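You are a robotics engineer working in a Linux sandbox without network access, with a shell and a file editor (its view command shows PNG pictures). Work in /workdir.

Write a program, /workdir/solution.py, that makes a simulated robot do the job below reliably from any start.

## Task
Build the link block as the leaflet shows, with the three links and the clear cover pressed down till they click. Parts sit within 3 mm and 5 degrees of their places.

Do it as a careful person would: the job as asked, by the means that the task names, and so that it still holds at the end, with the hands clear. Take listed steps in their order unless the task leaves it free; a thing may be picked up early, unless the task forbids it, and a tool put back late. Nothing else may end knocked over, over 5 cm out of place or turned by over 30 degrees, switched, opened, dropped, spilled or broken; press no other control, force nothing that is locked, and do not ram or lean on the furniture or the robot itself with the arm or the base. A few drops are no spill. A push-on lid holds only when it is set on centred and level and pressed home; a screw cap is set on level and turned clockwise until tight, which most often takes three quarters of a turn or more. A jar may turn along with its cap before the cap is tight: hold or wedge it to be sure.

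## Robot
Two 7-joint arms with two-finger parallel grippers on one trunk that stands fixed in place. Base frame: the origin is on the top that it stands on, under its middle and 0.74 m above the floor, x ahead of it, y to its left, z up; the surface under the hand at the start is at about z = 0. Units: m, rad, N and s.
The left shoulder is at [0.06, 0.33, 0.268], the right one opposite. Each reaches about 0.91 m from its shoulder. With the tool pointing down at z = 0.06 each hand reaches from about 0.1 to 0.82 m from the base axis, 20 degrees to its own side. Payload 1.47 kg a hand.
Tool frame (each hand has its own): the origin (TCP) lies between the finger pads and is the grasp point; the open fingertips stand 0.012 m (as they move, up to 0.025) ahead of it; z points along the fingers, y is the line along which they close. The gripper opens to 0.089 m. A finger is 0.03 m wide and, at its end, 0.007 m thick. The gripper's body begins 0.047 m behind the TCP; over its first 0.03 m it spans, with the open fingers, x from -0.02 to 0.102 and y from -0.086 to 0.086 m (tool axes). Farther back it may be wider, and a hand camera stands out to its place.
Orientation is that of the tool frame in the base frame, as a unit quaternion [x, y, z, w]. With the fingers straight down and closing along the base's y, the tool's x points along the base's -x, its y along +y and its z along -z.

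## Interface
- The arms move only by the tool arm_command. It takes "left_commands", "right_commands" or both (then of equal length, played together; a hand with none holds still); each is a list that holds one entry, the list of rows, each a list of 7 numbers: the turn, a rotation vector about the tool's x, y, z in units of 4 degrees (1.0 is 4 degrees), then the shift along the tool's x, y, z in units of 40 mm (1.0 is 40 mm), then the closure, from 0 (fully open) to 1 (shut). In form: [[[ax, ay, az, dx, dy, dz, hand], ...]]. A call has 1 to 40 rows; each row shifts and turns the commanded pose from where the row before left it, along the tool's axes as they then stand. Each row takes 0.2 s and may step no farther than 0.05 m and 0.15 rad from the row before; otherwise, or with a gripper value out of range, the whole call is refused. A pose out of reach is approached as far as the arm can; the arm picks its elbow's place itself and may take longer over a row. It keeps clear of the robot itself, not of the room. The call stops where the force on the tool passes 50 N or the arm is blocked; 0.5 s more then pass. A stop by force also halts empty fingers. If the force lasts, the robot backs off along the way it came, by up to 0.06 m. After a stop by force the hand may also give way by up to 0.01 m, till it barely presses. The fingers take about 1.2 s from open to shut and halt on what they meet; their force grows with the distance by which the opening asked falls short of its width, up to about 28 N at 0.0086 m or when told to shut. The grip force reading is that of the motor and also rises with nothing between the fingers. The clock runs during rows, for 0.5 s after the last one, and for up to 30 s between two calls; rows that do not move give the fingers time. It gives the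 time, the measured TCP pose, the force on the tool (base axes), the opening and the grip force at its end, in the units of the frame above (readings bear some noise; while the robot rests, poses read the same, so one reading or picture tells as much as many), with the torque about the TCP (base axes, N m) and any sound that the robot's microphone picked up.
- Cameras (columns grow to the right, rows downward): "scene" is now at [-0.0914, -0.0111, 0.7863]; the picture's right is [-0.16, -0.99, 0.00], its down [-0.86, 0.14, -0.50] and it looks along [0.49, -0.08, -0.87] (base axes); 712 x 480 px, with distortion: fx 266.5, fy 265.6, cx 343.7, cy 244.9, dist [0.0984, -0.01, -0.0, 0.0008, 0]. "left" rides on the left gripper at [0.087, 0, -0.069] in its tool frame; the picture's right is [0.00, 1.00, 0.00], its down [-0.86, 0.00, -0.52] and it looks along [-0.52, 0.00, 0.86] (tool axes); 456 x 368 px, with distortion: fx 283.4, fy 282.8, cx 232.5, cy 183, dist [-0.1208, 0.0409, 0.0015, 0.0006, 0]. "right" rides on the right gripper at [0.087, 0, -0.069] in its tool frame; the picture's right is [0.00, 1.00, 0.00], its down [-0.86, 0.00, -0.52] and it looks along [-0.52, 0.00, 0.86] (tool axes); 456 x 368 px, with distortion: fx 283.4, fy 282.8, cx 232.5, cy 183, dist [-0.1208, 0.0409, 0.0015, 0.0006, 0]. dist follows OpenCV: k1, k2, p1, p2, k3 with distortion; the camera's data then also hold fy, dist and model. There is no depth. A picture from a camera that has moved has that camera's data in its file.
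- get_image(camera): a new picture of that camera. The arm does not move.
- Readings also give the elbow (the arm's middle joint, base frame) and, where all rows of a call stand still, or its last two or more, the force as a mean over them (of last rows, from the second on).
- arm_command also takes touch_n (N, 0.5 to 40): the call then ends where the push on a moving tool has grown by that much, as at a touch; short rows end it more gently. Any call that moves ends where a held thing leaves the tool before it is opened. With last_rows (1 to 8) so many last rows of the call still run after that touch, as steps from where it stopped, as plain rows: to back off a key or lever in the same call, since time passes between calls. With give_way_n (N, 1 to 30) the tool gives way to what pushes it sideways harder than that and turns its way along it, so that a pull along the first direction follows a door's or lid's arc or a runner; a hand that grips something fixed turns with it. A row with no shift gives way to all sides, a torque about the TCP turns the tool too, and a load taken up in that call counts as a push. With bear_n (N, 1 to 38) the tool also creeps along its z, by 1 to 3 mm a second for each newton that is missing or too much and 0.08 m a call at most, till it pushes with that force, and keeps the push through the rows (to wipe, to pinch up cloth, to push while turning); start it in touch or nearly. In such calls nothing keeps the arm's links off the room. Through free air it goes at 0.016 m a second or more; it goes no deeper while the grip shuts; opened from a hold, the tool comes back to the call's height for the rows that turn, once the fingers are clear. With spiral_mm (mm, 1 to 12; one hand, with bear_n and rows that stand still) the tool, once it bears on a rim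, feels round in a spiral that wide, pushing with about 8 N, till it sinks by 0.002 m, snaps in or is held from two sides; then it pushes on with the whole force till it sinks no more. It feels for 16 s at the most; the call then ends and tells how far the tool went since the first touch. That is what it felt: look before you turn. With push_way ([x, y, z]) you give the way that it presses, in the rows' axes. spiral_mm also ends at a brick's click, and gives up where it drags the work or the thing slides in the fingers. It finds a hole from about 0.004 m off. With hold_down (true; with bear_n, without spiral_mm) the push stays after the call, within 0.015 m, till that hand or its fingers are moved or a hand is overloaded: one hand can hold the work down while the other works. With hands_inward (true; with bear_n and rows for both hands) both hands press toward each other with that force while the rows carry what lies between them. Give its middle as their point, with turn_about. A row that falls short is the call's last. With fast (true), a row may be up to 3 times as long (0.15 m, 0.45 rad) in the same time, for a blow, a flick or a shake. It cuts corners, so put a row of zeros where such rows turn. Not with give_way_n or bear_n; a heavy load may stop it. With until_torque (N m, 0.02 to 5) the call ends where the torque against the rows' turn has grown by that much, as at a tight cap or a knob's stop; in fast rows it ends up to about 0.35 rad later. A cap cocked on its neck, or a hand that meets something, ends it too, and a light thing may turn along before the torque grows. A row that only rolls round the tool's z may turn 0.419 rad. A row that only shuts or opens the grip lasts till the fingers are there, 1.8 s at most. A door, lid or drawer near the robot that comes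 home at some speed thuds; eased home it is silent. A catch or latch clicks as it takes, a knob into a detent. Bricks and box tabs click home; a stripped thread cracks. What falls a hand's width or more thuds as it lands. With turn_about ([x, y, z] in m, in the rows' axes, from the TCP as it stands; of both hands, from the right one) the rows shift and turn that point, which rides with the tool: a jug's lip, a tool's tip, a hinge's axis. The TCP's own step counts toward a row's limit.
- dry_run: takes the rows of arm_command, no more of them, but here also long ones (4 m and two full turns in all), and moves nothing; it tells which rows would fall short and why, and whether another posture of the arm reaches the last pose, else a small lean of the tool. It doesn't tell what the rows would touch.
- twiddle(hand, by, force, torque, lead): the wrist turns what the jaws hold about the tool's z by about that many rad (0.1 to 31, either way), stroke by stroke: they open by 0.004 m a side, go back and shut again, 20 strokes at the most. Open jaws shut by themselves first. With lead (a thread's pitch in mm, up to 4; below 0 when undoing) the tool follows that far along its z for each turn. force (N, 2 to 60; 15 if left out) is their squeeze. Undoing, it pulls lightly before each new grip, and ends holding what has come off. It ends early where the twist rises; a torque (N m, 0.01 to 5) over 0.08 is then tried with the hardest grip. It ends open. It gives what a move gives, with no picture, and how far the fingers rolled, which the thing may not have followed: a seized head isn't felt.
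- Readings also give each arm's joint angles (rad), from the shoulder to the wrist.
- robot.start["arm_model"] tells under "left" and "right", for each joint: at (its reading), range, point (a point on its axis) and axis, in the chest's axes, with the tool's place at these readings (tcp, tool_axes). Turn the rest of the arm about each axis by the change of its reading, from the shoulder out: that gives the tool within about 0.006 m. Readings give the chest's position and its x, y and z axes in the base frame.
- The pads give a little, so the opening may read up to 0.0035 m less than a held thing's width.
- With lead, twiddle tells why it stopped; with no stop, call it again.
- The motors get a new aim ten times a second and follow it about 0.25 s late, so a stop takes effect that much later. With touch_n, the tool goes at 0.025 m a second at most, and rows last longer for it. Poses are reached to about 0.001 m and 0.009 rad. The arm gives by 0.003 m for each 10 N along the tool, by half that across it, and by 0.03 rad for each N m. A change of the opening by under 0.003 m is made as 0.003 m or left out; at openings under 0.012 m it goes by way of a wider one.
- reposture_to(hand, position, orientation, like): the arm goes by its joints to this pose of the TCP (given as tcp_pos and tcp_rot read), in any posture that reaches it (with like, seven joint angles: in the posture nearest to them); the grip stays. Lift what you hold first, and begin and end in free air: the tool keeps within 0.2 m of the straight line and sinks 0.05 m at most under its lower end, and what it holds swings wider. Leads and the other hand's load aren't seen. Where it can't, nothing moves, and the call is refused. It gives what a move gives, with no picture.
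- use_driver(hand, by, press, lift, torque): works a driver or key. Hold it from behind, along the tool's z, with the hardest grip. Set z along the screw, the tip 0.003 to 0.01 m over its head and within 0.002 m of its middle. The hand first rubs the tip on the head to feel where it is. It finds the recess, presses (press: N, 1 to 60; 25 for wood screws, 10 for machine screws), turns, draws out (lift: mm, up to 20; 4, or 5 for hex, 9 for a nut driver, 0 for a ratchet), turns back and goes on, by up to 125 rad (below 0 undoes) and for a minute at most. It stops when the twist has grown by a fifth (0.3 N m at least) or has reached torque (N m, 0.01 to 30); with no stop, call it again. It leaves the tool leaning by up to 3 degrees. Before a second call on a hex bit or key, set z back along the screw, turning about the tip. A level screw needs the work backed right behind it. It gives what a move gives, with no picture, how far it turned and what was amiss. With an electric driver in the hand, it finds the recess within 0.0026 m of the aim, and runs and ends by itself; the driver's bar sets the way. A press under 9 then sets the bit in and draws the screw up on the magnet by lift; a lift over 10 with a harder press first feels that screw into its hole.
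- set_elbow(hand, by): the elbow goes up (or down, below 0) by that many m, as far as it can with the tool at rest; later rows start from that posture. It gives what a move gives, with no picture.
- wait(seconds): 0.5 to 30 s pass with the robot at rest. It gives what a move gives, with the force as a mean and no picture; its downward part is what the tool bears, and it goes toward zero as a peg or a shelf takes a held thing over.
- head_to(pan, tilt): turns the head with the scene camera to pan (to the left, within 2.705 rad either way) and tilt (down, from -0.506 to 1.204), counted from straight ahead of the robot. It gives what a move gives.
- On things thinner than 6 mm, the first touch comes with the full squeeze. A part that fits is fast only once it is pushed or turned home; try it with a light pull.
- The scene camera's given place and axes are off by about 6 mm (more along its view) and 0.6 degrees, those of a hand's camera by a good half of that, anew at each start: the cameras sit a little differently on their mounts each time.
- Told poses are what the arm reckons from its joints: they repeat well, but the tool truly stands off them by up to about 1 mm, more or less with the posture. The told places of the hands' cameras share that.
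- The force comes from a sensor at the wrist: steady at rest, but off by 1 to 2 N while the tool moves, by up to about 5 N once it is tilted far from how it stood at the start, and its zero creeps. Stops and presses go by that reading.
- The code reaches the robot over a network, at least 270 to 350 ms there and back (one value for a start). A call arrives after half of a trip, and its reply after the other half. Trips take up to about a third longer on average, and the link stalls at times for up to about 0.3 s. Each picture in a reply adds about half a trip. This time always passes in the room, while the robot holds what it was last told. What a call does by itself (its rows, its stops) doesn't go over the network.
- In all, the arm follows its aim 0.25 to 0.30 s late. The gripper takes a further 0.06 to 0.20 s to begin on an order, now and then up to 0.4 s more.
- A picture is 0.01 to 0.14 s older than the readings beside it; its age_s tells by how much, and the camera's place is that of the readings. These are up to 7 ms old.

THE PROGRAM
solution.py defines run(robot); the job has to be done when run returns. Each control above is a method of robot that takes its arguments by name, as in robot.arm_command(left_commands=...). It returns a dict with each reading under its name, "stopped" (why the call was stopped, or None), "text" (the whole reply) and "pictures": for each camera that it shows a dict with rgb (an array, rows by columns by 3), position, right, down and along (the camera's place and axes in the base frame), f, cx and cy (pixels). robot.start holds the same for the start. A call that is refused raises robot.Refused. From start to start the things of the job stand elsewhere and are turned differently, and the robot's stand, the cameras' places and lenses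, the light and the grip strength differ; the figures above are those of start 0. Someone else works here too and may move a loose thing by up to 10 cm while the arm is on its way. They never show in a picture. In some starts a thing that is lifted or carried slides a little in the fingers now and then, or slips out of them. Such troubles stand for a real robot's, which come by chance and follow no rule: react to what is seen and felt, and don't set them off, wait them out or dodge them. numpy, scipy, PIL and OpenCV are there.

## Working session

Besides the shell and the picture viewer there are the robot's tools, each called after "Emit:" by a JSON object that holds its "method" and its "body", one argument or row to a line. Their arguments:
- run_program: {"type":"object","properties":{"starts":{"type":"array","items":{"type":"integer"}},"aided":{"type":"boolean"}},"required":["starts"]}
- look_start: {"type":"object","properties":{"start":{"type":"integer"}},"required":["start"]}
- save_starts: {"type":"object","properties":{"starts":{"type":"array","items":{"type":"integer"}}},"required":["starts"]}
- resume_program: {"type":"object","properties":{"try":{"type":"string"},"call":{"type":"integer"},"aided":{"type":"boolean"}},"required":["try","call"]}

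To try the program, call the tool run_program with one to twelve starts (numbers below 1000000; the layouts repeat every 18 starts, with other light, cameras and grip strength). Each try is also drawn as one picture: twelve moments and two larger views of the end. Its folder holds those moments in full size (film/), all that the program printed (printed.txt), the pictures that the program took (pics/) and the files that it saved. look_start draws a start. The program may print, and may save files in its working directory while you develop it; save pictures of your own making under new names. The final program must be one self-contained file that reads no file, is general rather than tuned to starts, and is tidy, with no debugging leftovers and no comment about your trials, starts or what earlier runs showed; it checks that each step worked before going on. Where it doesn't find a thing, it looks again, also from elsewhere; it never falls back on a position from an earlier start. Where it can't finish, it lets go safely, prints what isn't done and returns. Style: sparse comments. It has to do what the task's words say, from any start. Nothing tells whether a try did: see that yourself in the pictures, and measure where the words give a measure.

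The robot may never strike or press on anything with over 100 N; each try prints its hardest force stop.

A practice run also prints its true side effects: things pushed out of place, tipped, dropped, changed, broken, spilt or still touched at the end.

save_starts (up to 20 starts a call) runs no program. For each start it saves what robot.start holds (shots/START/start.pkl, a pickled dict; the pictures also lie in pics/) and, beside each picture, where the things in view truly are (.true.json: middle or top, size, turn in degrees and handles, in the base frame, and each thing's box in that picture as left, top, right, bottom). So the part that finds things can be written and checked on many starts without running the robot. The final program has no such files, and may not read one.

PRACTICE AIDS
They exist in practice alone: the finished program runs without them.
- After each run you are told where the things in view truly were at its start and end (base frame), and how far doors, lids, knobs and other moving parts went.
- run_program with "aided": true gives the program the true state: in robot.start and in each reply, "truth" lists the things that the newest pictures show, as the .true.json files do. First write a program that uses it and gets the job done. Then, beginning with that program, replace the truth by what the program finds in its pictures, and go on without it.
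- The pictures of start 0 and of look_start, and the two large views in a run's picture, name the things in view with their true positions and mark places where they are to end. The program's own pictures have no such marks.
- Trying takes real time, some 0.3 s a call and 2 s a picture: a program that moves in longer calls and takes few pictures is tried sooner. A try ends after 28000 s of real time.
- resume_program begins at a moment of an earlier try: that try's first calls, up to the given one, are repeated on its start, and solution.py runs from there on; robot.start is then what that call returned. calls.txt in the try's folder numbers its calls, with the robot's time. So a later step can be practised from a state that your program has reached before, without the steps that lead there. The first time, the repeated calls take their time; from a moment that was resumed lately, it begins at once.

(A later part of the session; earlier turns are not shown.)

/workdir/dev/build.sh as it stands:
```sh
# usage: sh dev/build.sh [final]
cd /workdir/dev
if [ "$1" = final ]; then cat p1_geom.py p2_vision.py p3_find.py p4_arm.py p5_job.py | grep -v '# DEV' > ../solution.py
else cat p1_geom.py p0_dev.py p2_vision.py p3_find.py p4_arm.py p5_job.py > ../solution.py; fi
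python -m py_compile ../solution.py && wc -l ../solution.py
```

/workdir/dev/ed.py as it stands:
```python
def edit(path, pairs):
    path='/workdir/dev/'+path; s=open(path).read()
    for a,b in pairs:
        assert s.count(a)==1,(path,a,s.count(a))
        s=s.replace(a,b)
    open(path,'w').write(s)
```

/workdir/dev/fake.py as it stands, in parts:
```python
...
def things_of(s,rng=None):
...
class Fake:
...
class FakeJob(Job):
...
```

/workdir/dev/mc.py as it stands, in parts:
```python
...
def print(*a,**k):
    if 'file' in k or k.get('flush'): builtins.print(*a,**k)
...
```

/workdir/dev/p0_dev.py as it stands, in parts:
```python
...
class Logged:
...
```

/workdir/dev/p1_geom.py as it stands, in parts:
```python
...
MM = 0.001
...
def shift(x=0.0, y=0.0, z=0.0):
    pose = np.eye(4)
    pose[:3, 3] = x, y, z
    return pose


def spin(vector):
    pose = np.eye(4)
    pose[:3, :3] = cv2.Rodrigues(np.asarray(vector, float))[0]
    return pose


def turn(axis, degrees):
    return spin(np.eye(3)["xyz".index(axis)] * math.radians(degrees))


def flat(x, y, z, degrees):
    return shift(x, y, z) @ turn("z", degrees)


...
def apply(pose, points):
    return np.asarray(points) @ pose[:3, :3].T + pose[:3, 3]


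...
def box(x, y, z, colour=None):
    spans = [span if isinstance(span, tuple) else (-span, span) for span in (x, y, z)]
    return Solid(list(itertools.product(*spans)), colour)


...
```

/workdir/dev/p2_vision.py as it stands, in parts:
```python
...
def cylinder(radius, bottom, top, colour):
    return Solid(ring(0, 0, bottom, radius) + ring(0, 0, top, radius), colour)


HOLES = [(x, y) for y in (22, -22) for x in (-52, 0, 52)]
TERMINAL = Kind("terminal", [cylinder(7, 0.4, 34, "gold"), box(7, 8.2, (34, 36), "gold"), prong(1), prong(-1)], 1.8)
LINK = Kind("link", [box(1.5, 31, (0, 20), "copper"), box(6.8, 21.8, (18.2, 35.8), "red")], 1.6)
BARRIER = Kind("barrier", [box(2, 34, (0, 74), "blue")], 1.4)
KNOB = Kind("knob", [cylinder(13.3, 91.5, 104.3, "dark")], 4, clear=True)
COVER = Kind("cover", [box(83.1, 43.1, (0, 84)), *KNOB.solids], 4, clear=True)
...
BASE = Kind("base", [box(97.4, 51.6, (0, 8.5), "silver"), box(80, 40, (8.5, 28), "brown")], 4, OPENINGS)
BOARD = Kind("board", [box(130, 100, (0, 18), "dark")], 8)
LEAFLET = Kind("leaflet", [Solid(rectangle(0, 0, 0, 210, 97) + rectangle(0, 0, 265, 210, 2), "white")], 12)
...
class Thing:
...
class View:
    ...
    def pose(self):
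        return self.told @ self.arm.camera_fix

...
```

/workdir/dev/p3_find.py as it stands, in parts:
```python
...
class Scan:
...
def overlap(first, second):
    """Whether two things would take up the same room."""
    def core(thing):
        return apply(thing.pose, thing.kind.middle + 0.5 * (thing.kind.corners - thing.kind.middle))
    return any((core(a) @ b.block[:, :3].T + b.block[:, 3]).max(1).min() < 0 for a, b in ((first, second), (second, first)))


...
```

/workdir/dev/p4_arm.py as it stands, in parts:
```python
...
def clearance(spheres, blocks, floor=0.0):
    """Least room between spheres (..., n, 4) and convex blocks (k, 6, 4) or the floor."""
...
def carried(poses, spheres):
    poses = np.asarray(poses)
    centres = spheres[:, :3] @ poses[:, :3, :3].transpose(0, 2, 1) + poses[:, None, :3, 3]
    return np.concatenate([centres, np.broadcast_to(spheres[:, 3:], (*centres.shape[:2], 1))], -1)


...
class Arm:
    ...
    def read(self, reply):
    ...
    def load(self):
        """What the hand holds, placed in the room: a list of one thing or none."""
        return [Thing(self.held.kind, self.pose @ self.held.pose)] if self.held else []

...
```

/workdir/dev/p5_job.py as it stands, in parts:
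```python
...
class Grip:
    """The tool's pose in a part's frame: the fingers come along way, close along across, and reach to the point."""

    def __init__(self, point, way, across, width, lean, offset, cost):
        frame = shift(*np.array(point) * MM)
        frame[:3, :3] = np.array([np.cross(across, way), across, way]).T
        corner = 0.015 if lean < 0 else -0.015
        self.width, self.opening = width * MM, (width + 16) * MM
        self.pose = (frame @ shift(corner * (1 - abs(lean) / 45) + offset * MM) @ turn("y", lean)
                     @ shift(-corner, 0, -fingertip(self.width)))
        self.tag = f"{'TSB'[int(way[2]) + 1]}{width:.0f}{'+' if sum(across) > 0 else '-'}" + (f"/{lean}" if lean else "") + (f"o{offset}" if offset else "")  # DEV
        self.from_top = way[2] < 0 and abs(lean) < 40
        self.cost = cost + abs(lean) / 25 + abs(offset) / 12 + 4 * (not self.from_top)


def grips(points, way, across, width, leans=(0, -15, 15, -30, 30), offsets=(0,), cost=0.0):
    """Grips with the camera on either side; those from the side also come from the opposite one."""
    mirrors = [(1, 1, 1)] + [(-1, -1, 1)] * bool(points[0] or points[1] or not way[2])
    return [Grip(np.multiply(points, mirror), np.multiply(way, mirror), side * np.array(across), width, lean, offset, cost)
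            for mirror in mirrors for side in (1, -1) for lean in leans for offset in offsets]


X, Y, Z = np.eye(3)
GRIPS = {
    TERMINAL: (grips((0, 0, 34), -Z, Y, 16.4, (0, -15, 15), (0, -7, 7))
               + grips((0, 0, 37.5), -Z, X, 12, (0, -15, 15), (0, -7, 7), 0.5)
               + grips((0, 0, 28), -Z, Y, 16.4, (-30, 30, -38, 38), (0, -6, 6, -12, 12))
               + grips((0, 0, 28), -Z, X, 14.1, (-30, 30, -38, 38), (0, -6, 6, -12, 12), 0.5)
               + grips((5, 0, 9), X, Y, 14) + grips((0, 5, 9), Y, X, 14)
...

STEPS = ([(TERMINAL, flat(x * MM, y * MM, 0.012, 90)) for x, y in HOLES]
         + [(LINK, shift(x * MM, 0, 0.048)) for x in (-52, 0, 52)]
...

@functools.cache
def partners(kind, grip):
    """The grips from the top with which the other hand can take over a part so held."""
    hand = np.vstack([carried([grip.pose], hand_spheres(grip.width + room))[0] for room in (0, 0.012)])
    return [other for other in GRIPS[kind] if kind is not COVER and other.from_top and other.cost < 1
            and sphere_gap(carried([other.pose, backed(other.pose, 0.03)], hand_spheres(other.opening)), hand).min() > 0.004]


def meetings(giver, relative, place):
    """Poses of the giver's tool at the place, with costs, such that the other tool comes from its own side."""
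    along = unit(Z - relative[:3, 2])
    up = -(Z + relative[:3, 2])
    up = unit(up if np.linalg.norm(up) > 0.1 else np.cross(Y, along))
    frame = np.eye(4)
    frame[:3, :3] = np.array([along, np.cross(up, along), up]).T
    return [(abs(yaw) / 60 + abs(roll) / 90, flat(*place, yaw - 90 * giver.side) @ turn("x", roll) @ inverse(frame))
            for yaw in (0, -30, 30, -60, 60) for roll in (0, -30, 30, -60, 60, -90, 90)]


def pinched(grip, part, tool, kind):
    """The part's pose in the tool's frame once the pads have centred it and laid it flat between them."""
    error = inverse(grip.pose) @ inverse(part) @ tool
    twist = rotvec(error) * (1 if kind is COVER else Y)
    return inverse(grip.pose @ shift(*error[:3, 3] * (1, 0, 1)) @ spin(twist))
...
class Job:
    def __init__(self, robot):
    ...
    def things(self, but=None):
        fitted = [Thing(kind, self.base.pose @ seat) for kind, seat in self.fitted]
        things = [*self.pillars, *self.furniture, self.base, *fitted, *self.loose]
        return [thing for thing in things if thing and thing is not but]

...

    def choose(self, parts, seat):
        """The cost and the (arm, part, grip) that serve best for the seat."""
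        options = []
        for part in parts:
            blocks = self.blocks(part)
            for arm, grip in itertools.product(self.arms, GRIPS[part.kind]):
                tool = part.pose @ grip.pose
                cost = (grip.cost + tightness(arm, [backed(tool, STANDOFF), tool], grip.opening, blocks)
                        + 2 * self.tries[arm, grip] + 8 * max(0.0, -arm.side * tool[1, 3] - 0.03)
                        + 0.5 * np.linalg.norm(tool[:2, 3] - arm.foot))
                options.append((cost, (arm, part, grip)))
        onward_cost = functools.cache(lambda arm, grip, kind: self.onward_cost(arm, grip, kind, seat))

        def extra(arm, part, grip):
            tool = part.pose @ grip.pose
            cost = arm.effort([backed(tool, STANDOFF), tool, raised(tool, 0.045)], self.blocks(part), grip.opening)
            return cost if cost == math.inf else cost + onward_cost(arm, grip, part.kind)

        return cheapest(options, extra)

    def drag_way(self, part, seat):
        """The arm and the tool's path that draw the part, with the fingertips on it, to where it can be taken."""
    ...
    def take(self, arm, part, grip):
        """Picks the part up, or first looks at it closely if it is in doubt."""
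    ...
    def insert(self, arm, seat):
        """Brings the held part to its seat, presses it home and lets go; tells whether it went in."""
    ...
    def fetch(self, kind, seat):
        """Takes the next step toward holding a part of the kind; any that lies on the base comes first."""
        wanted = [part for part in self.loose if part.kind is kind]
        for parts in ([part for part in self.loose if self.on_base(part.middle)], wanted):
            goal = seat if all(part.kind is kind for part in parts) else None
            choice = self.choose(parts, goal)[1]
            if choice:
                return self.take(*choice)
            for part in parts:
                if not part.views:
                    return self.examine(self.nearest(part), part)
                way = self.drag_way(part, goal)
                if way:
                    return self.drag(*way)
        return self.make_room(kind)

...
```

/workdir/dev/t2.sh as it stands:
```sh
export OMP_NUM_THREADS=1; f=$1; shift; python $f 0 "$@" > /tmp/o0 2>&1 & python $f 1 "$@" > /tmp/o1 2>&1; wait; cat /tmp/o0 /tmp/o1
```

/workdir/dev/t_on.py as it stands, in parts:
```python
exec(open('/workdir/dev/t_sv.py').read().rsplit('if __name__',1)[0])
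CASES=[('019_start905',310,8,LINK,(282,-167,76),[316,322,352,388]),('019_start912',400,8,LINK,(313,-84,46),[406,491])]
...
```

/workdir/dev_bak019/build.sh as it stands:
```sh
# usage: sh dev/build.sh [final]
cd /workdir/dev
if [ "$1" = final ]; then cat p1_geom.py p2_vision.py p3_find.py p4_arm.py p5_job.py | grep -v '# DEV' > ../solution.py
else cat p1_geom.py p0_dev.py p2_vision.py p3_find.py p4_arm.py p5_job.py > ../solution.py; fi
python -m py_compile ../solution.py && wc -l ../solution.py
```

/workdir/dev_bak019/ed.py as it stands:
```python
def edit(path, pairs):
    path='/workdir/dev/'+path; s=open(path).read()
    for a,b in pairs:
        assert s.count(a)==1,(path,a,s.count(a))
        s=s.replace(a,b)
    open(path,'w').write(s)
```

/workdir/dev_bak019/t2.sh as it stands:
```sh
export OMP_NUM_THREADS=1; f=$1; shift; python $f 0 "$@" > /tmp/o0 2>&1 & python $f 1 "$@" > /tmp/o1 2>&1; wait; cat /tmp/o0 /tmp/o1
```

View /workdir/tmp/w0.png

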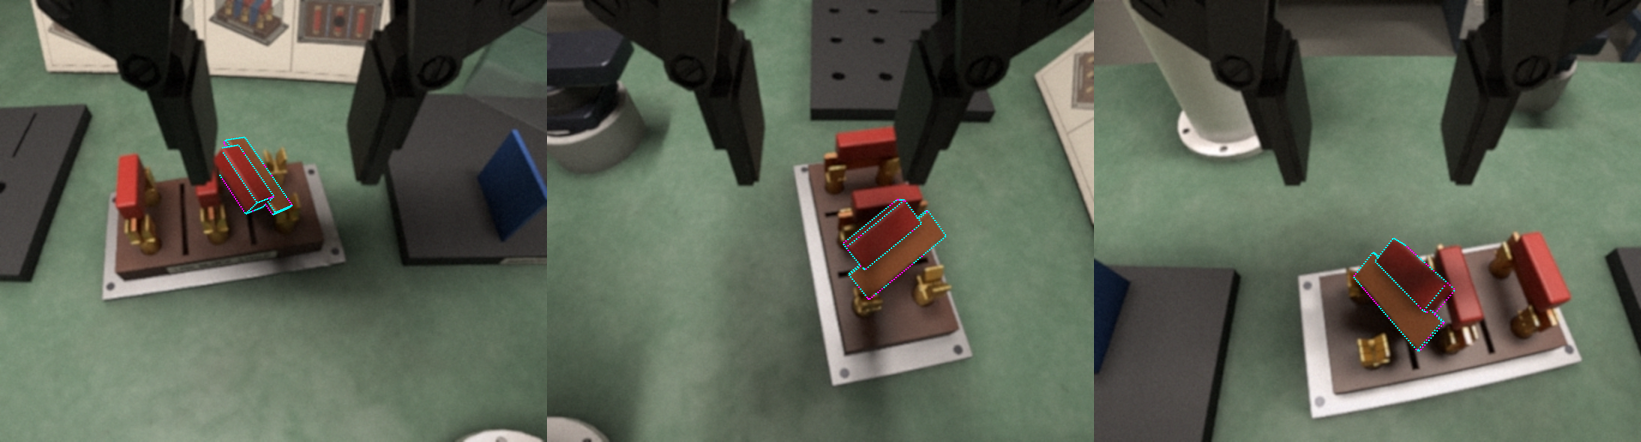

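```bash
cd /workdir && cat > /tmp/e1.py <<'EOF'
import sys; sys.path.insert(0,'/workdir/dev')
from ed import edit
edit('p3_find.py',[
('''    return any((core(a) @ b.block[:, :3].T + b.block[:, 3]).max(1).min() < 0 for a, b in ((first, second), (second, first)))
''','''    return any((core(a) @ block[:, :3].T + block[:, 3]).max(1).min() < 0
               for a, b in ((first, second), (second, first)) for block in b.blocks)
'''),
])
EOF
python /tmp/e1.py && sh dev/build.sh && sh dev/t2.sh dev/t_on.py; cat dev/mc.py; cat dev/fake.py; cat dev/t_mc.py
```

```text
1886 ../solution.py
  base (-3.5 2.5 0.0|0.0 0.0 -1.6) 0.56
019_start905 find 4s [] [[280.0, -165.0, 46.0], [283.0, -162.0, 46.0], [271.0, -99.0, 46.0]] true (282, -167, 76)
 tumbled 2s [(0.67, [288.0, -163.0, 62.0]), (0.64, [279.0, -160.0, 68.0]), (0.64, [273.0, -79.0, 83.0])]
  316 5s 1.24 [ 282. -166.   75.] [-0.81, -0.3, 0.5]
  322 5s 1.17 [ 282. -166.   76.] [-0.82, -0.3, 0.49]
  352 5s 1.23 [ 282. -166.   76.] [-0.83, -0.28, 0.48]
  388 5s 1.27 [ 282. -166.   75.] [-0.8, -0.31, 0.51]
  base (-1.2 -3.2 0.0|0.0 0.0 3.4) 0.59
019_start912 find 4s [(np.float64(1.35), [313.0, -83.0, 46.0])] [[268.0, -105.0, 18.0], [298.0, -69.0, 18.0], [379.0, -108.0, 18.0]] true (313, -84, 46)
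 tumbled 2s [(0.59, [320.0, -88.0, 49.0]), (0.57, [314.0, -82.0, 50.0]), (0.54, [320.0, -88.0, 50.0])]
  406 5s 1.29 [314. -84.  46.] [-0.0, 0.0, -1.0]
  491 5s 1.25 [314. -84.  46.] [-0.0, 0.0, -1.0]
exec(open('/workdir/dev/fake.py').read().rsplit('if __name__',1)[0])
def print(*a,**k):
    if 'file' in k or k.get('flush'): builtins.print(*a,**k)
TILTS={TERMINAL:[('y',90),('y',90),('x',90),('x',180)],LINK:[('y',90),('y',90),('y',90),('x',180),('x',90)],BARRIER:[('y',90)],COVER:[('x',90),('x',90),('x',0),('y',90),('x',146),('y',164)]}
def scene(seed,kinds):
    rng=np.random.default_rng(seed); n=int(rng.integers(18)); k=int(rng.choice(kinds)); kind=STEPS[k][0]
    f=Fake(n); j=FakeJob(Logged(f)); j.fake=f; j.T=T=things_of(n); j.used=[]; j.stale=False
    j.base=[t for t in T if t.kind is BASE][0]; j.furniture=[t for t in T if t.kind in(BOARD,LEAFLET)]
    later={s[0] for s in STEPS[k+1:]}; j.loose=[t for t in T if t.kind in later]; j.fitted=STEPS[:k]
    for t in j.loose: t.doubtful=False
    homes=[t.middle for t in T if t.kind is kind]
    while True:
        h=homes[rng.integers(len(homes))]; u=max(0,rng.uniform(-1,1)); c=h+(j.base.middle-h)*u+rng.normal(0,0.04,3)
        tilt=TILTS[kind][rng.integers(len(TILTS[kind]))]; yaw=rng.uniform(0,360); z=0
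        for b in j.furniture:
            if b.kind is BOARD and (abs(apply(inverse(b.pose),c)[:2])<BOARD.high[:2]).all(): z=0.018
        p=flat(c[0],c[1],z,yaw)@resting(kind,turn(*tilt)); sp=carried([raised(p,0.0025)],kind.filling)
        if clearance(sp,j.blocks(),-1)[0]>0 and j.arms[0].trunk_room(sp)[0]>-0.012 and c[0]>0.07: break
    j.loose.append(Thing(kind,p,False))
    return j,k,f'{seed} L{n} {kind.name} {tilt} at {(c[:2]*1000).round().tolist()} z{z} yaw {yaw:.0f} room {1000*clearance(sp,j.blocks(j.loose[-1])[[i for i,t in enumerate([t for t in j.things(j.loose[-1]) if t.kind is not PILLAR]) if not (z and t.kind is BOARD)]],-1)[0]:.0f} foot {1000*j.arms[0].trunk_room(sp)[0]:.0f}'
if __name__=='__main__':
    for seed in list(eval(sys.argv[2]))[int(sys.argv[1])::2]:
        _NOTES=open(f'notes_mc{sys.argv[1]}.txt','w')
        j,k,d=scene(seed,eval(sys.argv[3])); t=time.time()
        for a in j.arms: a.move(raised(a.aim,0.05)); j.park(a)
        j.make_room0=j.make_room
        def mr(kind,j=j):
            j.used.append('room')
            if j.used.count('room')>2: raise KeyboardInterrupt
            return j.make_room0(kind)
        j.make_room=mr
        try: ok=j.fit(*STEPS[k])
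        except KeyboardInterrupt: ok=False
        print('OK  ' if ok else 'FAIL',d,'cpu %.0f'%(time.time()-t),' '.join(j.used)[:100],j.fake.bad[:1] or '',flush=True)
import os,sys,json,glob,time,pickle
os.makedirs('/workdir/tmp/fake',exist_ok=True); os.chdir('/workdir/tmp/fake')
exec(compile(open('/workdir/solution.py').read(),'/workdir/solution.py','exec'))
KINDS={'link block base':BASE,'black parts board':BOARD,'large fork terminal':TERMINAL,'copper link':LINK,'blue barrier':BARRIER,'clear cover':COVER,'link block leaflet':LEAFLET}
def layout(s):
    if os.path.exists('/workdir/dev/layouts.pkl'): return pickle.load(open('/workdir/dev/layouts.pkl','rb'))[s]
def make():
    out={}
    for s in range(18):
        T=[]
        for f in sorted(glob.glob(f'/workdir/shots/{s}/pics/*.true.json')):
            j=json.load(open(f)); T+=j if isinstance(j,list) else j.get('things',j)
        for f in glob.glob('/workdir/runs/007*/data.pkl')+glob.glob('/workdir/runs/013*/data.pkl'):
            if int(f.split('start')[1].split('/')[0])%18==s: T+=pickle.load(open(f,'rb'))['truth']
        U=[]
        for t in T:
            if 'centre' in t and not any(t['name']==u['name'] and np.linalg.norm(np.subtract(t['centre'],u['centre']))<0.005 for u in U): U.append(t)
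        out[s]=U
    pickle.dump(out,open('/workdir/dev/layouts.pkl','wb'))
def things_of(s,rng=None):
    out=[]
    for t in layout(s):
        if t['name'] not in KINDS: continue
        k=KINDS[t['name']]; tilt=t.get('tilt',0); yaw=t['yaw']
        if rng is not None and k in (TERMINAL,) : yaw=rng.uniform(0,360)
        R=np.eye(4) if tilt<10 else turn('y',tilt) if k is LINK else turn('x',tilt)
        out.append(Thing(k,flat(*t['centre'],yaw)@R@shift(*-k.middle)))
    return out
class Fake:
    class Refused(Exception): pass
    def __init__(s,n):
        s.start=pickle.load(open(f'/workdir/shots/{n}/start.pkl','rb')); s.t=0; s.grip=0
        s.A={h:Arm(s,h) for h in('left','right')}; s.swings=0; s.bad=[]
        for a in s.A.values(): a.pose=a.aim=a.chain(a.joints)[0][0]
        s.start.update(s.reply())
    def reply(s):
        r=dict(stopped=None,text='',time_s=s.t)
        for h,a in s.A.items():
            P=a.chain(a.joints)[0][0]
            r.update({h+'_tcp_pos':P[:3,3].tolist(),h+'_tcp_rot':Rotation.from_matrix(P[:3,:3]).as_quat().tolist(),h+'_joint angles':a.joints.tolist(),h+'_gripper_width':a.width,h+'_ft_force':[0,0,0],h+'_ft_torque':[0,0,0]})
        return r
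    def arm_command(s,left_commands=None,right_commands=None,**kw):
        a=s.A['left' if left_commands else 'right']
        for row in (left_commands or right_commands)[0]:
            assert np.linalg.norm(row[3:6])*0.04<=0.05 and np.radians(np.linalg.norm(row[:3])*4)<=0.15
            a.aim=a.aim@shift(*np.array(row[3:6])*0.04)@spin(np.radians(np.array(row[:3])*4))
            j,ok=a.solve(a.aim,a.joints,8); a.joints=j[0]
            if not ok[0] or a.slack(a.joints)<0: s.bad.append((_STATE['n'],a.name,a.joints.round(2).tolist()))
            a.width=s.grip if row[6]==1 else FULL_WIDTH*(1-row[6]); s.t+=0.2
        s.t+=0.9
        r=s.reply()
        if 'bear_n' in kw: r['heard']='snap'
        if 'touch_n' in kw and getattr(s,'touch',0): r['stopped']='touch'
        return r
    def reposture_to(s,hand,position,orientation,like):
        a=s.A[hand]; a.aim=shift(*position); a.aim[:3,:3]=Rotation.from_quat(orientation).as_matrix()
        s.t+=2+abs(a.joints-like).max(); a.joints=a.solve(a.aim,like,8)[0][0]; s.swings+=1
        return s.reply()
class FakeJob(Job):
    def survey(s):
        s.stale=False
        if s.base: return
        s.calibrated=True
        s.base=[t for t in s.T if t.kind is BASE][0]; s.furniture=[t for t in s.T if t.kind in(BOARD,LEAFLET)]; s.loose=[t for t in s.T if t.kind in RESTS]
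        for t in s.loose: t.doubtful=t.kind is COVER
        for arm in s.arms[::-1]:
            s.park(arm.other); n=len(s.look_around(arm,s.base.middle,0.13,heading(s.base.pose[:3,1])))
            if n<3: print('   few base views',arm.name,n)
    def check_part(s,*a): pass
    check_base=check_swing=check_part
    def check_seated(s,*a): return True
    def drag(s,arm,path,*a):
        p=min(s.loose,key=lambda t:np.linalg.norm(t.middle[:2]-path[1][:2,3])); s.used.append('drag'); s.fake.grip=0; s.fake.touch=True
        Job.drag(s,arm,path,*a); s.fake.touch=False; p.pose=path[2]@inverse(path[1])@p.pose
    def close_on(s,arm,part,grip):
        s.fake.grip=grip.width; s.used.append(f'{part.kind.name[0]}{arm.name[0].upper()}:{grip.tag}'); Job.close_on(s,arm,part,grip)
    def fit(s,kind,seat):
        if not any(t.kind is kind for t in s.loose) and s.base: s.used.append('-'); return True
        return Job.fit(s,kind,seat)
import builtins
def print(*a,**k):
    if 'file' in k or not str(a[0]).startswith(('The link','Not fitted')): builtins.print(*a,**k)
import types
Arm.look=lambda s:types.SimpleNamespace(pose=s.pose@CAMERA_MOUNT,arm=s)
def HOOK(*a): return bool(os.environ.get("HOOK"))
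def refine(*a,**k): pass
def support(*a,**k): return (1,1)
def identify(part,*a): return 2,part.pose
def quality(*a,**k): return 1
def best_fit(kind,starts,*a,**k): return (0 if k else 1),starts[2]
def go(n,seed=None):
    global _NOTES
    _NOTES=open(f'notes{n}.txt','w'); _STATE['n']=0
    f=Fake(n); j=FakeJob(Logged(f)); j.fake=f; j.T=things_of(n,None if seed is None else np.random.default_rng(seed+n)); j.used=[]
    t=time.time(); j.run()
    print(n,'cpu %.0f sim %.0f swings %d'%(time.time()-t,f.t,f.swings),'OK' if len(j.fitted)==12 else 'FAILED',' '.join(u for u in j.used if not re.match(r'[tlb].:T',u))[:150],f.bad[:2],flush=True)
if __name__=='__main__':
    if not os.path.exists('/workdir/dev/layouts.pkl'): make()
    ns=eval(sys.argv[2]) if len(sys.argv)>2 else range(18)
    for n in list(ns)[int(sys.argv[1])::2]: go(n,int(sys.argv[3]) if len(sys.argv)>3 else None)
exec(open('/workdir/dev/mc.py').read().rsplit('if __name__',1)[0])
print=builtins.print
tr=Arm.travel
def travel(s,goal,blocks,onward=()):
    try: return tr(s,goal,blocks,onward)
    except NoWay:
        P=s.postures(goal); print(s.name,'NoWay goal',goal[:3,3]*1000,goal[:3,2].round(2).tolist(),len(P),'other at',s.other.pose[:3,3]*1000,'from',s.pose[:3,3]*1000,s.joints.round(1).tolist())
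        for q in P[:4]:
            links,hand=s.body(q,s.width); ld=carried(s.chain(q)[0]@s.held.pose,s.held.kind.filling) if s.held else hand
            print('  ',q.round(1).tolist(),'goes_on',s.goes_on(q,goal,onward),'passable',s.passable(q,blocks),'links %.0f hand %.0f load %.0f trunk %.0f'%tuple(1000*x.min() for x in (clearance(links,blocks),clearance(hand,blocks),clearance(ld,blocks),s.trunk_room(hand))),'alone',s.fits(q,blocks,0.008))
        if onward: raise SystemExit
        raise
Arm.travel=travel
j,k,d=scene(int(sys.argv[1]),eval(sys.argv[2])); print(d)
for a in j.arms: a.move(raised(a.aim,0.05)); j.park(a)
j.fit(*STEPS[k])
```

```bash
cd /workdir && cat > dev/drops.py <<'EOF'
# my own small drop model: resting poses (base frame) of parts let go over the base
import mujoco,pickle,sys
exec(open('/workdir/dev/p1_geom.py').read()+open('/workdir/dev/p2_vision.py').read())
STEPS=([(TERMINAL,flat(x*MM,y*MM,0.012,90)) for x,y in HOLES]+[(LINK,shift(x*MM,0,0.048)) for x in(-52,0,52)]+[(BARRIER,shift(x*MM,0,0.012)) for x in(-26,26)]+[(COVER,shift(0,0,0.0085))])
WALLS=[box((80.6,83.1),43.1,(0,84)),box((-83.1,-80.6),43.1,(0,84)),box(83.1,(40.6,43.1),(0,84)),box(83.1,(-43.1,-40.6),(0,84)),box(83.1,43.1,(81.5,84)),cylinder(7,84,92,'dark'),KNOB.solids[0]]
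def model(k):
    A=[];W=[];B=[]
    def g(c,L,d=1000):
        A.append('<mesh name="m%d" vertex="%s"/>'%(len(A),' '.join('%.5f'%v for v in np.ravel(c)))); L.append('<geom type="mesh" mesh="m%d" density="%d" friction="0.5"/>'%(len(A)-1,d))
    for s in BASE.solids: g(s.corners,W)
    for kind,seat in STEPS[:k]:
        for s in kind.solids: g(apply(seat,s.corners),W)
    kind=STEPS[k][0]
    for s in (WALLS if kind is COVER else kind.solids): g(s.corners,B,8000 if s.colour in('gold','copper') else 1200)
    return mujoco.MjModel.from_xml_string(f'<mujoco><option timestep="0.0005" cone="elliptic"/><default><geom solref="0.003 1" condim="4"/></default><asset>{"".join(A)}</asset><worldbody><geom type="plane" size="1 1 .1" friction="0.6"/>{"".join(W)}<body><freejoint/>{"".join(B)}</body></worldbody></mujoco>')
rng=np.random.default_rng(0); out=[]
for k in range(12):
    m=model(k); kind,seat=STEPS[k]; near=0
    for i in range(60):
        d=mujoco.MjData(m); top=max([0.05]+[p[2,3]+q.high[2] for q,p in STEPS[:k]])+0.023
        P=shift(*rng.normal(0,rng.choice([0.004,0.015,0.04]),2),top-seat[2,3]+rng.uniform(0,0.04))@seat
        P=P@shift(*kind.middle)@spin(rng.normal(0,1,3)*(.12,.12,rng.choice([.05,.4])))@shift(*-kind.middle)
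        d.qpos[:3]=P[:3,3]; d.qpos[3:]=np.roll(Rotation.from_matrix(P[:3,:3]).as_quat(),1); d.qvel[3:]=rng.normal(0,1.5,3); d.qvel[:2]=rng.normal(0,.04,2)
        mujoco.mj_step(m,d,5000)
        Q=shift(*d.qpos[:3]); Q[:3,:3]=Rotation.from_quat(np.roll(d.qpos[3:],-1)).as_matrix()
        c=apply(Q,kind.middle)
        if abs(d.qvel).max()<0.3 and (abs(c[:2])<BASE.high[:2]+kind.radius).all(): out.append((k,Q)); near+=1
    print(k,kind.name,near,'on top',sum(apply(Q,kind.middle)[2]>0.03 for kk,Q in out if kk==k),flush=True)
pickle.dump(out,open('/workdir/dev/drops.pkl','wb'))
EOF
time python dev/drops.py
cat > dev/mc2.py <<'EOF'
# Monte Carlo of parts that rest on or beside the base
exec(open('/workdir/dev/mc.py').read().rsplit('if __name__',1)[0])
D=pickle.load(open('/workdir/dev/drops.pkl','rb'))
def scene(seed,kinds):
    rng=np.random.default_rng(seed); DD=[d for d in D if d[0] in kinds]
    while True:
        n=int(rng.integers(18)); k,Q=DD[rng.integers(len(DD))]; kind=STEPS[k][0]; T=things_of(n)
        base=[t for t in T if t.kind is BASE][0]; furn=[t for t in T if t.kind in(BOARD,LEAFLET)]
        if rng.random()<.5: base.pose=base.pose@turn('z',180)
        p=base.pose@Q
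        if clearance(carried([p],kind.filling),np.array([b for t in furn for b in t.blocks]),-1)[0]>-0.002: break
    f=Fake(n); j=FakeJob(Logged(f)); j.fake=f; j.T=T; j.used=[]; j.stale=False; j.base=base; j.furniture=furn
    later={s[0] for s in STEPS[k+1:]}; j.loose=[t for t in T if t.kind in later]; j.fitted=STEPS[:k]
    for t in j.loose: t.doubtful=False
    j.loose.append(Thing(kind,p,False))
    return j,k,f'{seed} L{n} k{k} {kind.name} mid {(apply(Q,kind.middle)*1000).round().astype(int).tolist()} up {Q[2,:3].round(1).tolist()}'
EOF
sed -n '/^if __name__/,$p' dev/mc.py >> dev/mc2.py; time sh dev/t2.sh dev/mc2.py "range(60)" "[2,4,5,6,7,8,9,10]" > /tmp/mc.txt; grep -c ^OK /tmp/mc.txt; grep -v ^OK /tmp/mc.txt | cut -c1-170
```

```text
0 terminal 40 on top 18
1 terminal 43 on top 28
2 terminal 47 on top 18
3 terminal 40 on top 20
4 terminal 41 on top 26
5 terminal 40 on top 17
6 link 47 on top 21
7 link 51 on top 43
8 link 50 on top 28
9 barrier 50 on top 35
10 barrier 43 on top 32
11 cover 23 on top 23
53
FAIL 10 L13 k10 barrier mid [20, 19, 62] up [0.4, 0.0, 0.9] cpu 1 room room room 
FAIL 40 L10 k8 link mid [29, 17, 46] up [0.0, 0.0, 1.0] cpu 0 room room room 
FAIL 15 L16 k8 link mid [25, -20, 44] up [0.5, -0.0, 0.9] cpu 1 room room room 
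FAIL 23 L0 k8 link mid [59, -3, 46] up [-0.2, 0.0, 1.0] cpu 0 room room room 
FAIL 35 L1 k5 terminal mid [11, 10, 36] up [-0.0, -1.0, 0.0] cpu 1 room room room 
FAIL 37 L2 k8 link mid [38, 5, 44] up [0.5, -0.0, 0.9] cpu 1 room room room 
FAIL 41 L11 k10 barrier mid [20, 19, 62] up [0.4, 0.0, 0.9] cpu 0 room room room 
real	0m23.105s
user	0m23.263s
sys	0m0.045s

real	0m26.529s
user	0m47.573s
sys	0m0.523s
```

```bash
cd /workdir && cat > /tmp/e1.py <<'EOF'
import sys; sys.path.insert(0,'/workdir/dev')
from ed import edit
edit('p5_job.py',[
('''    def __init__(self, point, way, across, width, lean, offset, cost):''','''    def __init__(self, point, way, across, width, lean, offset, cost, room):'''),
('''(width + 16) * MM''','''(width + room) * MM'''),
('''        self.from_top = way[2] < 0 and abs(lean) < 40
''','''        self.from_top = way[2] < 0 and abs(lean) < 40 and cost < 1
'''),
('''offsets=(0,), cost=0.0):''','''offsets=(0,), cost=0.0, room=16):'''),
('''width, lean, offset, cost)
            for mirror in mirrors for side in (1, -1) for lean in leans for offset in offsets]
''','''width, lean, offset,
                 cost, room)
            for mirror in mirrors for side in (1, -1) for lean in leans for offset in offsets]


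def narrow_grips(point, way, across, width, *offsets):
    return grips(point, way, across, width, (0, -15, 15, -30, 30, -45, 45), offsets, 1.0, 8)
'''),
('''STEPS = (''','''# For parts that have fallen between other things.
NARROW_GRIPS = {
    TERMINAL: (narrow_grips((3, 0, 9), X, Y, 14, -15, -8, 0, 8, 15) + narrow_grips((0, 3, 25), Y, X, 14, -30, -20, -10, 0, 10, 20, 30)
               + narrow_grips((3, 0, 43), X, Y, 16.4, -14, -7, 0, 7, 14) + narrow_grips((0, 0, 43), -Z, Y, 16.4, -12, 0, 12)
               + narrow_grips((0, 0, 42), -Z, X, 12, -12, 0, 12) + narrow_grips((0, 0, 8), Z, X, 14, -10, 0, 10)
               + narrow_grips((0, 0, 8), Z, Y, 14, -10, 0, 10)),
    LINK: (narrow_grips((0, 0, 29), -Z, X, 14, -24, -12, 0, 12, 24) + narrow_grips((0, 0, 28), -Z, Y, 44, -12, 0, 12)
           + narrow_grips((0, 12, 27), -Y, X, 14, -12, 0, 12) + narrow_grips((0, 0, 8), Z, X, 3, -30, -15, 0, 15, 30)
           + narrow_grips((0, 0, 8), Z, Y, 62, -10, 0, 10) + narrow_grips((3, 0, 10), X, Y, 62, -12, 0, 12)
           + narrow_grips((0, 0, 27), X, Y, 44, -12, 0, 12)),
    BARRIER: (narrow_grips((0, 0, 66), -Z, X, 4, -36, -18, 0, 18, 36) + narrow_grips((0, 26, 37), -Y, X, 4, -36, -18, 0, 18, 36)
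              + narrow_grips((1, 0, 37), X, Y, 68, -32, -16, 0, 16, 32) + narrow_grips((1, 0, 37), X, Z, 74, -30, -15, 0, 15, 30)
              + narrow_grips((0, 0, 64), -Z, Y, 68, 0)),
    COVER: []}

STEPS = ('''),
('''    def choose(self, parts, seat):''','''    def choose(self, parts, seat, table=GRIPS):'''),
('''itertools.product(self.arms, GRIPS[part.kind]):''','''itertools.product(self.arms, table[part.kind]):'''),
('''                way = self.drag_way(part, goal)
''','''                choice = self.choose([part], goal, NARROW_GRIPS)[1]
                if choice:
                    return self.take(*choice)
                way = self.drag_way(part, goal)
'''),
])
EOF
python /tmp/e1.py && sh dev/build.sh; time sh dev/t2.sh dev/mc2.py "range(200)" "[2,4,5,6,7,8,9,10]" > /tmp/mc.txt; grep -c ^OK /tmp/mc.txt; grep -v ^OK /tmp/mc.txt | cut -c1-170; grep -c drag /tmp/mc.txt; grep "^OK   \(10\|40\|15\|23\|35\|37\) " /tmp/mc.txt
```

```text
1909 ../solution.py
199
FAIL 35 L1 k5 terminal mid [11, 10, 36] up [-0.0, -1.0, 0.0] cpu 2 room room room 
4
OK   10 L13 k10 barrier mid [20, 19, 62] up [0.4, 0.0, 0.9] cpu 1 bR:S4-/-30 bL:T4- 
OK   40 L10 k8 link mid [29, 17, 46] up [0.0, 0.0, 1.0] cpu 2 lR:T44+o-12 lR:T14+ 
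OK   15 L16 k8 link mid [25, -20, 44] up [0.5, -0.0, 0.9] cpu 2 lR:T44+/15o-12 lR:T14+/15 
OK   23 L0 k8 link mid [59, -3, 46] up [-0.2, 0.0, 1.0] cpu 4 lR:T44- lR:T14- 
OK   37 L2 k8 link mid [38, 5, 44] up [0.5, -0.0, 0.9] cpu 1 lL:T14+/15 lL:T14+ 
real	2m14.316s
user	3m58.817s
sys	0m1.989s
```

```bash
cd /workdir && python - <<'EOF'
import sys,re; sys.path.insert(0,'/workdir/dev')
from ed import edit
s=open('dev/p5_job.py').read()
a=s.index('# For parts that have fallen'); b=s.index('STEPS = (')
s=s[:a]+s[b:]
a=s.index('def narrow_grips'); b=s.index('X, Y, Z = np.eye(3)')
s=s[:a]+'''@functools.cache
def narrow_grips(kind):
    """Shallow grips from all sides, for a part that has fallen between other things."""
    found = []
    for across, angle, offset, depth in itertools.product((X, -X, Y, -Y), range(0, 360, 15), range(-36, 37, 9), (8, 14)):
        way = spin(across * math.radians(angle))[:3, 2]
        axes = np.array([np.cross(across, way), across, way])
        points = (kind.points - kind.middle) @ axes.T / MM
        points = points[abs(points[:, 0] - offset) < 16.5]
        if kind is COVER or not len(points):
            continue
        tip = points[:, 2].min() + depth
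        half = points[points[:, 2] < tip + 1.5, 1].max()
        touched = points[(abs(points[:, 0] - offset) < 13) & (points[:, 2] < tip - 2) & (points[:, 1] > half - 0.3)]
        span = np.linalg.norm(np.ptp(touched, axis=0)) if len(touched) else 0
        if span > 5:
            lever = np.linalg.norm(touched.mean(0)[::2])
            found.append(Grip(kind.middle / MM + (offset, 0, tip) @ axes, way, across, 2 * half, 0, 0,
                              1 + lever / span + 8 / depth, 8))
    return found


'''+s[b:]
open('dev/p5_job.py','w').write(s)
edit('p5_job.py',[
('''def choose(self, parts, seat, table=GRIPS):''','''def choose(self, parts, seat, grips_for=GRIPS.get):'''),
('''table[part.kind]):''','''grips_for(part.kind)):'''),
('''goal, NARROW_GRIPS)''','''goal, narrow_grips)'''),
('''cost=0.0, room=16):''','''cost=0.0):'''),
('''width, lean, offset,
                 cost, room)''','''width, lean, offset, cost)'''),
('''offset, cost, room):''','''offset, cost, room=16):'''),
('''(f"o{offset}" if offset else "")''','''(f"o{offset}" if offset else "") + (f"n{np.round(point).astype(int).tolist()}" if room < 16 else "")'''),
])
EOF
sh dev/build.sh; cat > /tmp/t.py <<'EOF'
exec(open('/workdir/solution.py').read())
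import time
for k in (TERMINAL,LINK,BARRIER):
    t=time.time(); G=narrow_grips(k); print(k.name,len(G),'%.1fs'%(time.time()-t),collections.Counter(round(g.width*1000,1) for g in G),np.percentile([g.cost for g in G],[0,10,50,90,100]))
EOF
python /tmp/t.py; time sh dev/t2.sh dev/mc2.py "range(200)" "[2,4,5,6,7,8,9,10]" > /tmp/mc.txt; grep -c ^OK /tmp/mc.txt; grep -v ^OK /tmp/mc.txt | cut -c1-170; grep -c drag /tmp/mc.txt; grep "n\[" /tmp/mc.txt | cut -c1-150
```

```text
1911 ../solution.py
terminal 668 0.1s Counter({np.float64(14.0): 340, np.float64(16.4): 262, np.float64(12.0): 66}) [ 5.6  6.3  7.3  9.1 10.8]
link 988 0.1s Counter({np.float64(3.0): 332, np.float64(13.6): 272, np.float64(62.0): 216, np.float64(43.6): 168}) [ 5.6  6.3  7.3  9.1 11.5]
barrier 1392 0.2s Counter({np.float64(4.0): 784, np.float64(68.0): 608}) [ 5.6  6.5  7.9 10.8 13.7]
196
FAIL 64 L9 k10 barrier mid [57, -59, 19] up [-0.9, 0.5, 0.0] cpu 2 room room room 
FAIL 84 L11 k8 link mid [-30, -19, 45] up [0.4, -0.0, 0.9] cpu 4 room room room 
FAIL 35 L1 k5 terminal mid [11, 10, 36] up [-0.0, -1.0, 0.0] cpu 1 room room room 
FAIL 101 L5 k10 barrier mid [57, -59, 19] up [-0.9, 0.5, 0.0] cpu 3 room room room 
5
OK   2 L15 k5 terminal mid [47, -62, 12] up [1.0, 0.0, -0.2] cpu 3 tR:S16+n[3, 0, 52] tR:S14+ tL:T16+ 
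OK   8 L12 k5 terminal mid [19, -4, 36] up [-0.0, -1.0, 0.0] cpu 1 tR:S14-n[0, 1, 16] tL:T12+ 
OK   10 L13 k10 barrier mid [20, 19, 62] up [0.4, 0.0, 0.9] cpu 2 bR:S4-n[0, 30, 12] bL:T4- 
OK   12 L11 k5 terminal mid [108, -68, 7] up [1.0, 0.0, 0.0] cpu 3 tR:S14+n[-1, 0, 16] tL:T12- 
OK   16 L9 k7 link mid [25, -11, 45] up [-0.4, -0.0, 0.9] cpu 3 lR:S44+n[5, 0, 27] lR:T14- 
OK   24 L6 k5 terminal mid [34, 24, 35] up [-1.0, -0.0, 0.0] cpu 1 tR:S16-n[2, 0, 61] tR:S14- tL:T16- 
OK   28 L11 k9 barrier mid [-18, -13, 63] up [-0.4, -0.0, 0.9] cpu 1 bR:S4+n[0, -29, 54] bL:T4+/-15 
OK   30 L1 k4 terminal mid [-16, 10, 35] up [-1.0, -0.0, 0.0] cpu 1 tR:S14-n[1, 0, -2] tL:T16- 
OK   38 L4 k7 link mid [30, 17, 46] up [0.6, 0.0, -0.8] cpu 1 lL:S62-n[1, 0, 16] lR:T14+ 
OK   40 L10 k8 link mid [29, 17, 46] up [0.0, 0.0, 1.0] cpu 2 lR:T44-n[9, 0, 22] lR:T14+ 
OK   62 L8 k7 link mid [-32, 17, 46] up [0.2, 0.0, 1.0] cpu 2 lR:S3+n[0, 33, 3] lL:T14-/-15 
OK   68 L8 k7 link mid [25, -8, 50] up [-0.7, -0.7, -0.1] cpu 2 lR:S14-n[0, -17, 28] lL:T14+ 
OK   70 L11 k6 link mid [-34, -20, 55] up [0.5, 0.8, -0.1] cpu 3 lR:S14-n[0, 16, 21] lL:T14+ 
OK   72 L17 k9 barrier mid [29, -13, 61] up [0.5, -0.0, -0.9] cpu 1 bR:S4+n[0, -25, 12] bL:T4+ 
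OK   74 L3 k10 barrier mid [18, -4, 63] up [0.4, -0.0, 0.9] cpu 11 bR:S68-n[6, 0, 62] bR:T4+ 
OK   80 L16 k8 link mid [32, 5, 45] up [-0.4, -0.0, 0.9] cpu 1 lR:T44-n[-18, 0, 28] lR:T14+ 
OK   86 L17 k8 link mid [128, 1, 6] up [-1.0, 0.0, 0.3] cpu 1 lR:S62+n[3, 0, 17] lL:T14- 
OK   96 L14 k8 link mid [29, 17, 46] up [0.0, 0.0, 1.0] cpu 2 lR:T44+n[9, 0, 22] lR:T14+ 
OK   98 L6 k10 barrier mid [57, -59, 19] up [-0.9, 0.5, 0.0] cpu 1 bL:S4+n[0, 24, 81] bR:T4- 
OK   104 L12 k9 barrier mid [29, -13, 61] up [0.5, -0.0, -0.9] cpu 2 bR:S68+n[-2, 0, 28] bL:T4+ 
OK   132 L15 k4 terminal mid [-19, 25, 35] up [-1.0, -0.0, 0.0] cpu 4 tR:S14+n[1, 0, -2] tL:T16+ 
OK   134 L14 k10 barrier mid [86, 44, 37] up [-0.5, -0.9, -0.2] cpu 1 bR:S4+n[0, -24, 30] bL:T4+ 
OK   136 L17 k4 terminal mid [-32, -11, 36] up [0.0, -1.0, 0.0] cpu 1 tR:S14+n[0, 1, 7] tL:T16+ 
OK   152 L12 k4 terminal mid [31, -10, 36] up [-0.0, 1.0, 0.0] cpu 1 tR:S14+n[0, -1, 16] tL:T12+ 
OK   154 L5 k7 link mid [-16, 12, 46] up [-0.0, 0.0, 1.0] cpu 1 lR:S3+n[0, 33, 3] lL:T14-/-15 
OK   158 L7 k10 barrier mid [86, 44, 37] up [-0.5, -0.9, -0.2] cpu 1 bL:S4+n[0, -24, 30] bR:T4- 
OK   168 L6 k5 terminal mid [113, -17, 7] up [1.0, 0.0, 0.0] cpu 3 tL:S16-n[6, 0, 31] tL:T16+ 
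OK   172 L6 k4 terminal mid [-26, 1, 35] up [-1.0, -0.0, 0.0] cpu 1 tL:S14+n[1, 0, 7] tR:T16- 
OK   178 L10 k9 barrier mid [-22, 21, 61] up [-0.5, 0.0, 0.9] cpu 1 bL:S4+n[0, 25, 62] bR:T4-/15 
OK   180 L4 k7 link mid [-17, -7, 45] up [0.4, 0.0, 0.9] cpu 2 lL:S44-n[8, 0, 12] lR:T14- 
OK   182 L14 k4 terminal mid [38, 3, 35] up [-1.0, 0.0, 0.0] cpu 5 tR:S16-n[-4, 0, 38] tL:T16+ 
OK   190 L5 k7 link mid [37, -20, 46] up [0.0, -0.0, 1.0] cpu 3 lR:S3-n[0, -33, 3] lL:T14+/-15 
OK   1 L8 k7 link mid [16, 33, 52] up [0.6, -0.7, -0.3] cpu 2 lR:S3+n[0, -26, 11] lL:T14+ 
OK   11 L2 k4 terminal mid [-32, -11, 36] up [0.0, -1.0, 0.0] cpu 1 tR:S14+n[0, 1, 7] tL:T16+ 
OK   15 L16 k8 link mid [25, -20, 44] up [0.5, -0.0, 0.9] cpu 2 lR:S44-n[2, 0, 22] lR:T14+/15 
OK   23 L0 k8 link mid [59, -3, 46] up [-0.2, 0.0, 1.0] cpu 8 lR:S44-n[5, 0, 27] lR:T14- 
OK   27 L0 k8 link mid [90, -78, 9] up [-0.9, 0.0, 0.4] cpu 1 lR:S44+n[-8, 0, 12] lL:T14- 
OK   37 L2 k8 link mid [38, 5, 44] up [0.5, -0.0, 0.9] cpu 2 lL:S14+n[0, 7, 26] lL:T14+ 
OK   41 L11 k10 barrier mid [20, 19, 62] up [0.4, 0.0, 0.9] cpu 3 bR:S68-n[-2, 0, 55] bL:T4- 
OK   49 L0 k6 link mid [-22, 17, 46] up [-0.0, 0.0, -1.0] cpu 1 lR:S3+n[0, 24, 12] lL:T14+ 
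OK   55 L17 k9 barrier mid [-32, 14, 62] up [0.4, 0.0, 0.9] cpu 1 bR:S4+n[0, 25, 62] bL:T4-/15 
OK   69 L0 k7 link mid [-21, -14, 46] up [-0.0, -0.0, 1.0] cpu 1 lR:S3-n[0, -33, 3] lL:T14+/-15 
OK   77 L1 k9 barrier mid [-32, 8, 62] up [0.4, 0.0, 0.9] cpu 6 bR:S4+n[0, 33, 58] bL:T4-/-15 
OK   83 L13 k5 terminal mid [46, -62, 10] up [1.0, 0.0, -0.2] cpu 2 tR:S16+n[3, 0, 43] tR:S14+ tL:T16+ 
OK   89 L15 k7 link mid [-17, -7, 45] up [0.4, 0.0, 0.9] cpu 2 lR:S14-n[0, 2, 27] lL:T14+ 
OK   95 L8 k7 link mid [-24, -11, 42] up [0.7, -0.0, 0.7] cpu 2 lR:S44+n[0, 0, 31] lR:T14+ 
OK   107 L1 k8 link mid [107, -24, 17] up [0.9, -0.5, -0.0] cpu 1 lR:S44+n[8, 0, 48] lL:T14+ 
OK   115 L11 k8 link mid [38, 5, 44] up [0.5, -0.0, 0.9] cpu 2 lL:S14+n[0, 7, 26] lL:T14+ 
OK   117 L3 k7 link mid [-8, -1, 46] up [0.2, -0.0, 1.0] cpu 3 lR:T44-n[18, 0, 22] lR:T14- 
OK   119 L7 k10 barrier mid [20, 19, 62] up [0.4, 0.0, 0.9] cpu 6 bR:S4+n[0, 33, 58] bL:T4-/-15 
OK   125 L8 k9 barrier mid [-18, -13, 63] up [-0.4, -0.0, 0.9] cpu 2 bR:S68+n[8, 0, 54] bL:T4- 
OK   135 L8 k7 link mid [-25, -27, 44] up [0.6, -0.0, 0.8] cpu 5 lR:S14+n[0, -20, 22] lR:T14+ 
OK   141 L7 k8 link mid [32, 5, 45] up [-0.4, -0.0, 0.9] cpu 1 lL:S3+n[0, 36, 8] lR:T14-/-15 
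OK   153 L12 k10 barrier mid [21, 20, 62] up [0.5, 0.0, 0.9] cpu 3 bR:S68-n[-4, 0, 64] bL:T4+ 
OK   165 L10 k6 link mid [-20, 22, 46] up [0.0, 0.0, -1.0] cpu 1 lL:B44+n[18, 0, 32] lR:T14+ 
OK   177 L12 k7 link mid [30, 17, 46] up [0.6, 0.0, -0.8] cpu 1 lR:S62-n[1, 0, 16] lL:T14+ 
OK   189 L7 k7 link mid [30, 17, 46] up [0.6, 0.0, -0.8] cpu 1 lR:S62-n[1, 0, 16] lL:T14+ 
real	2m11.173s
user	4m7.014s
sys	0m1.457s
```

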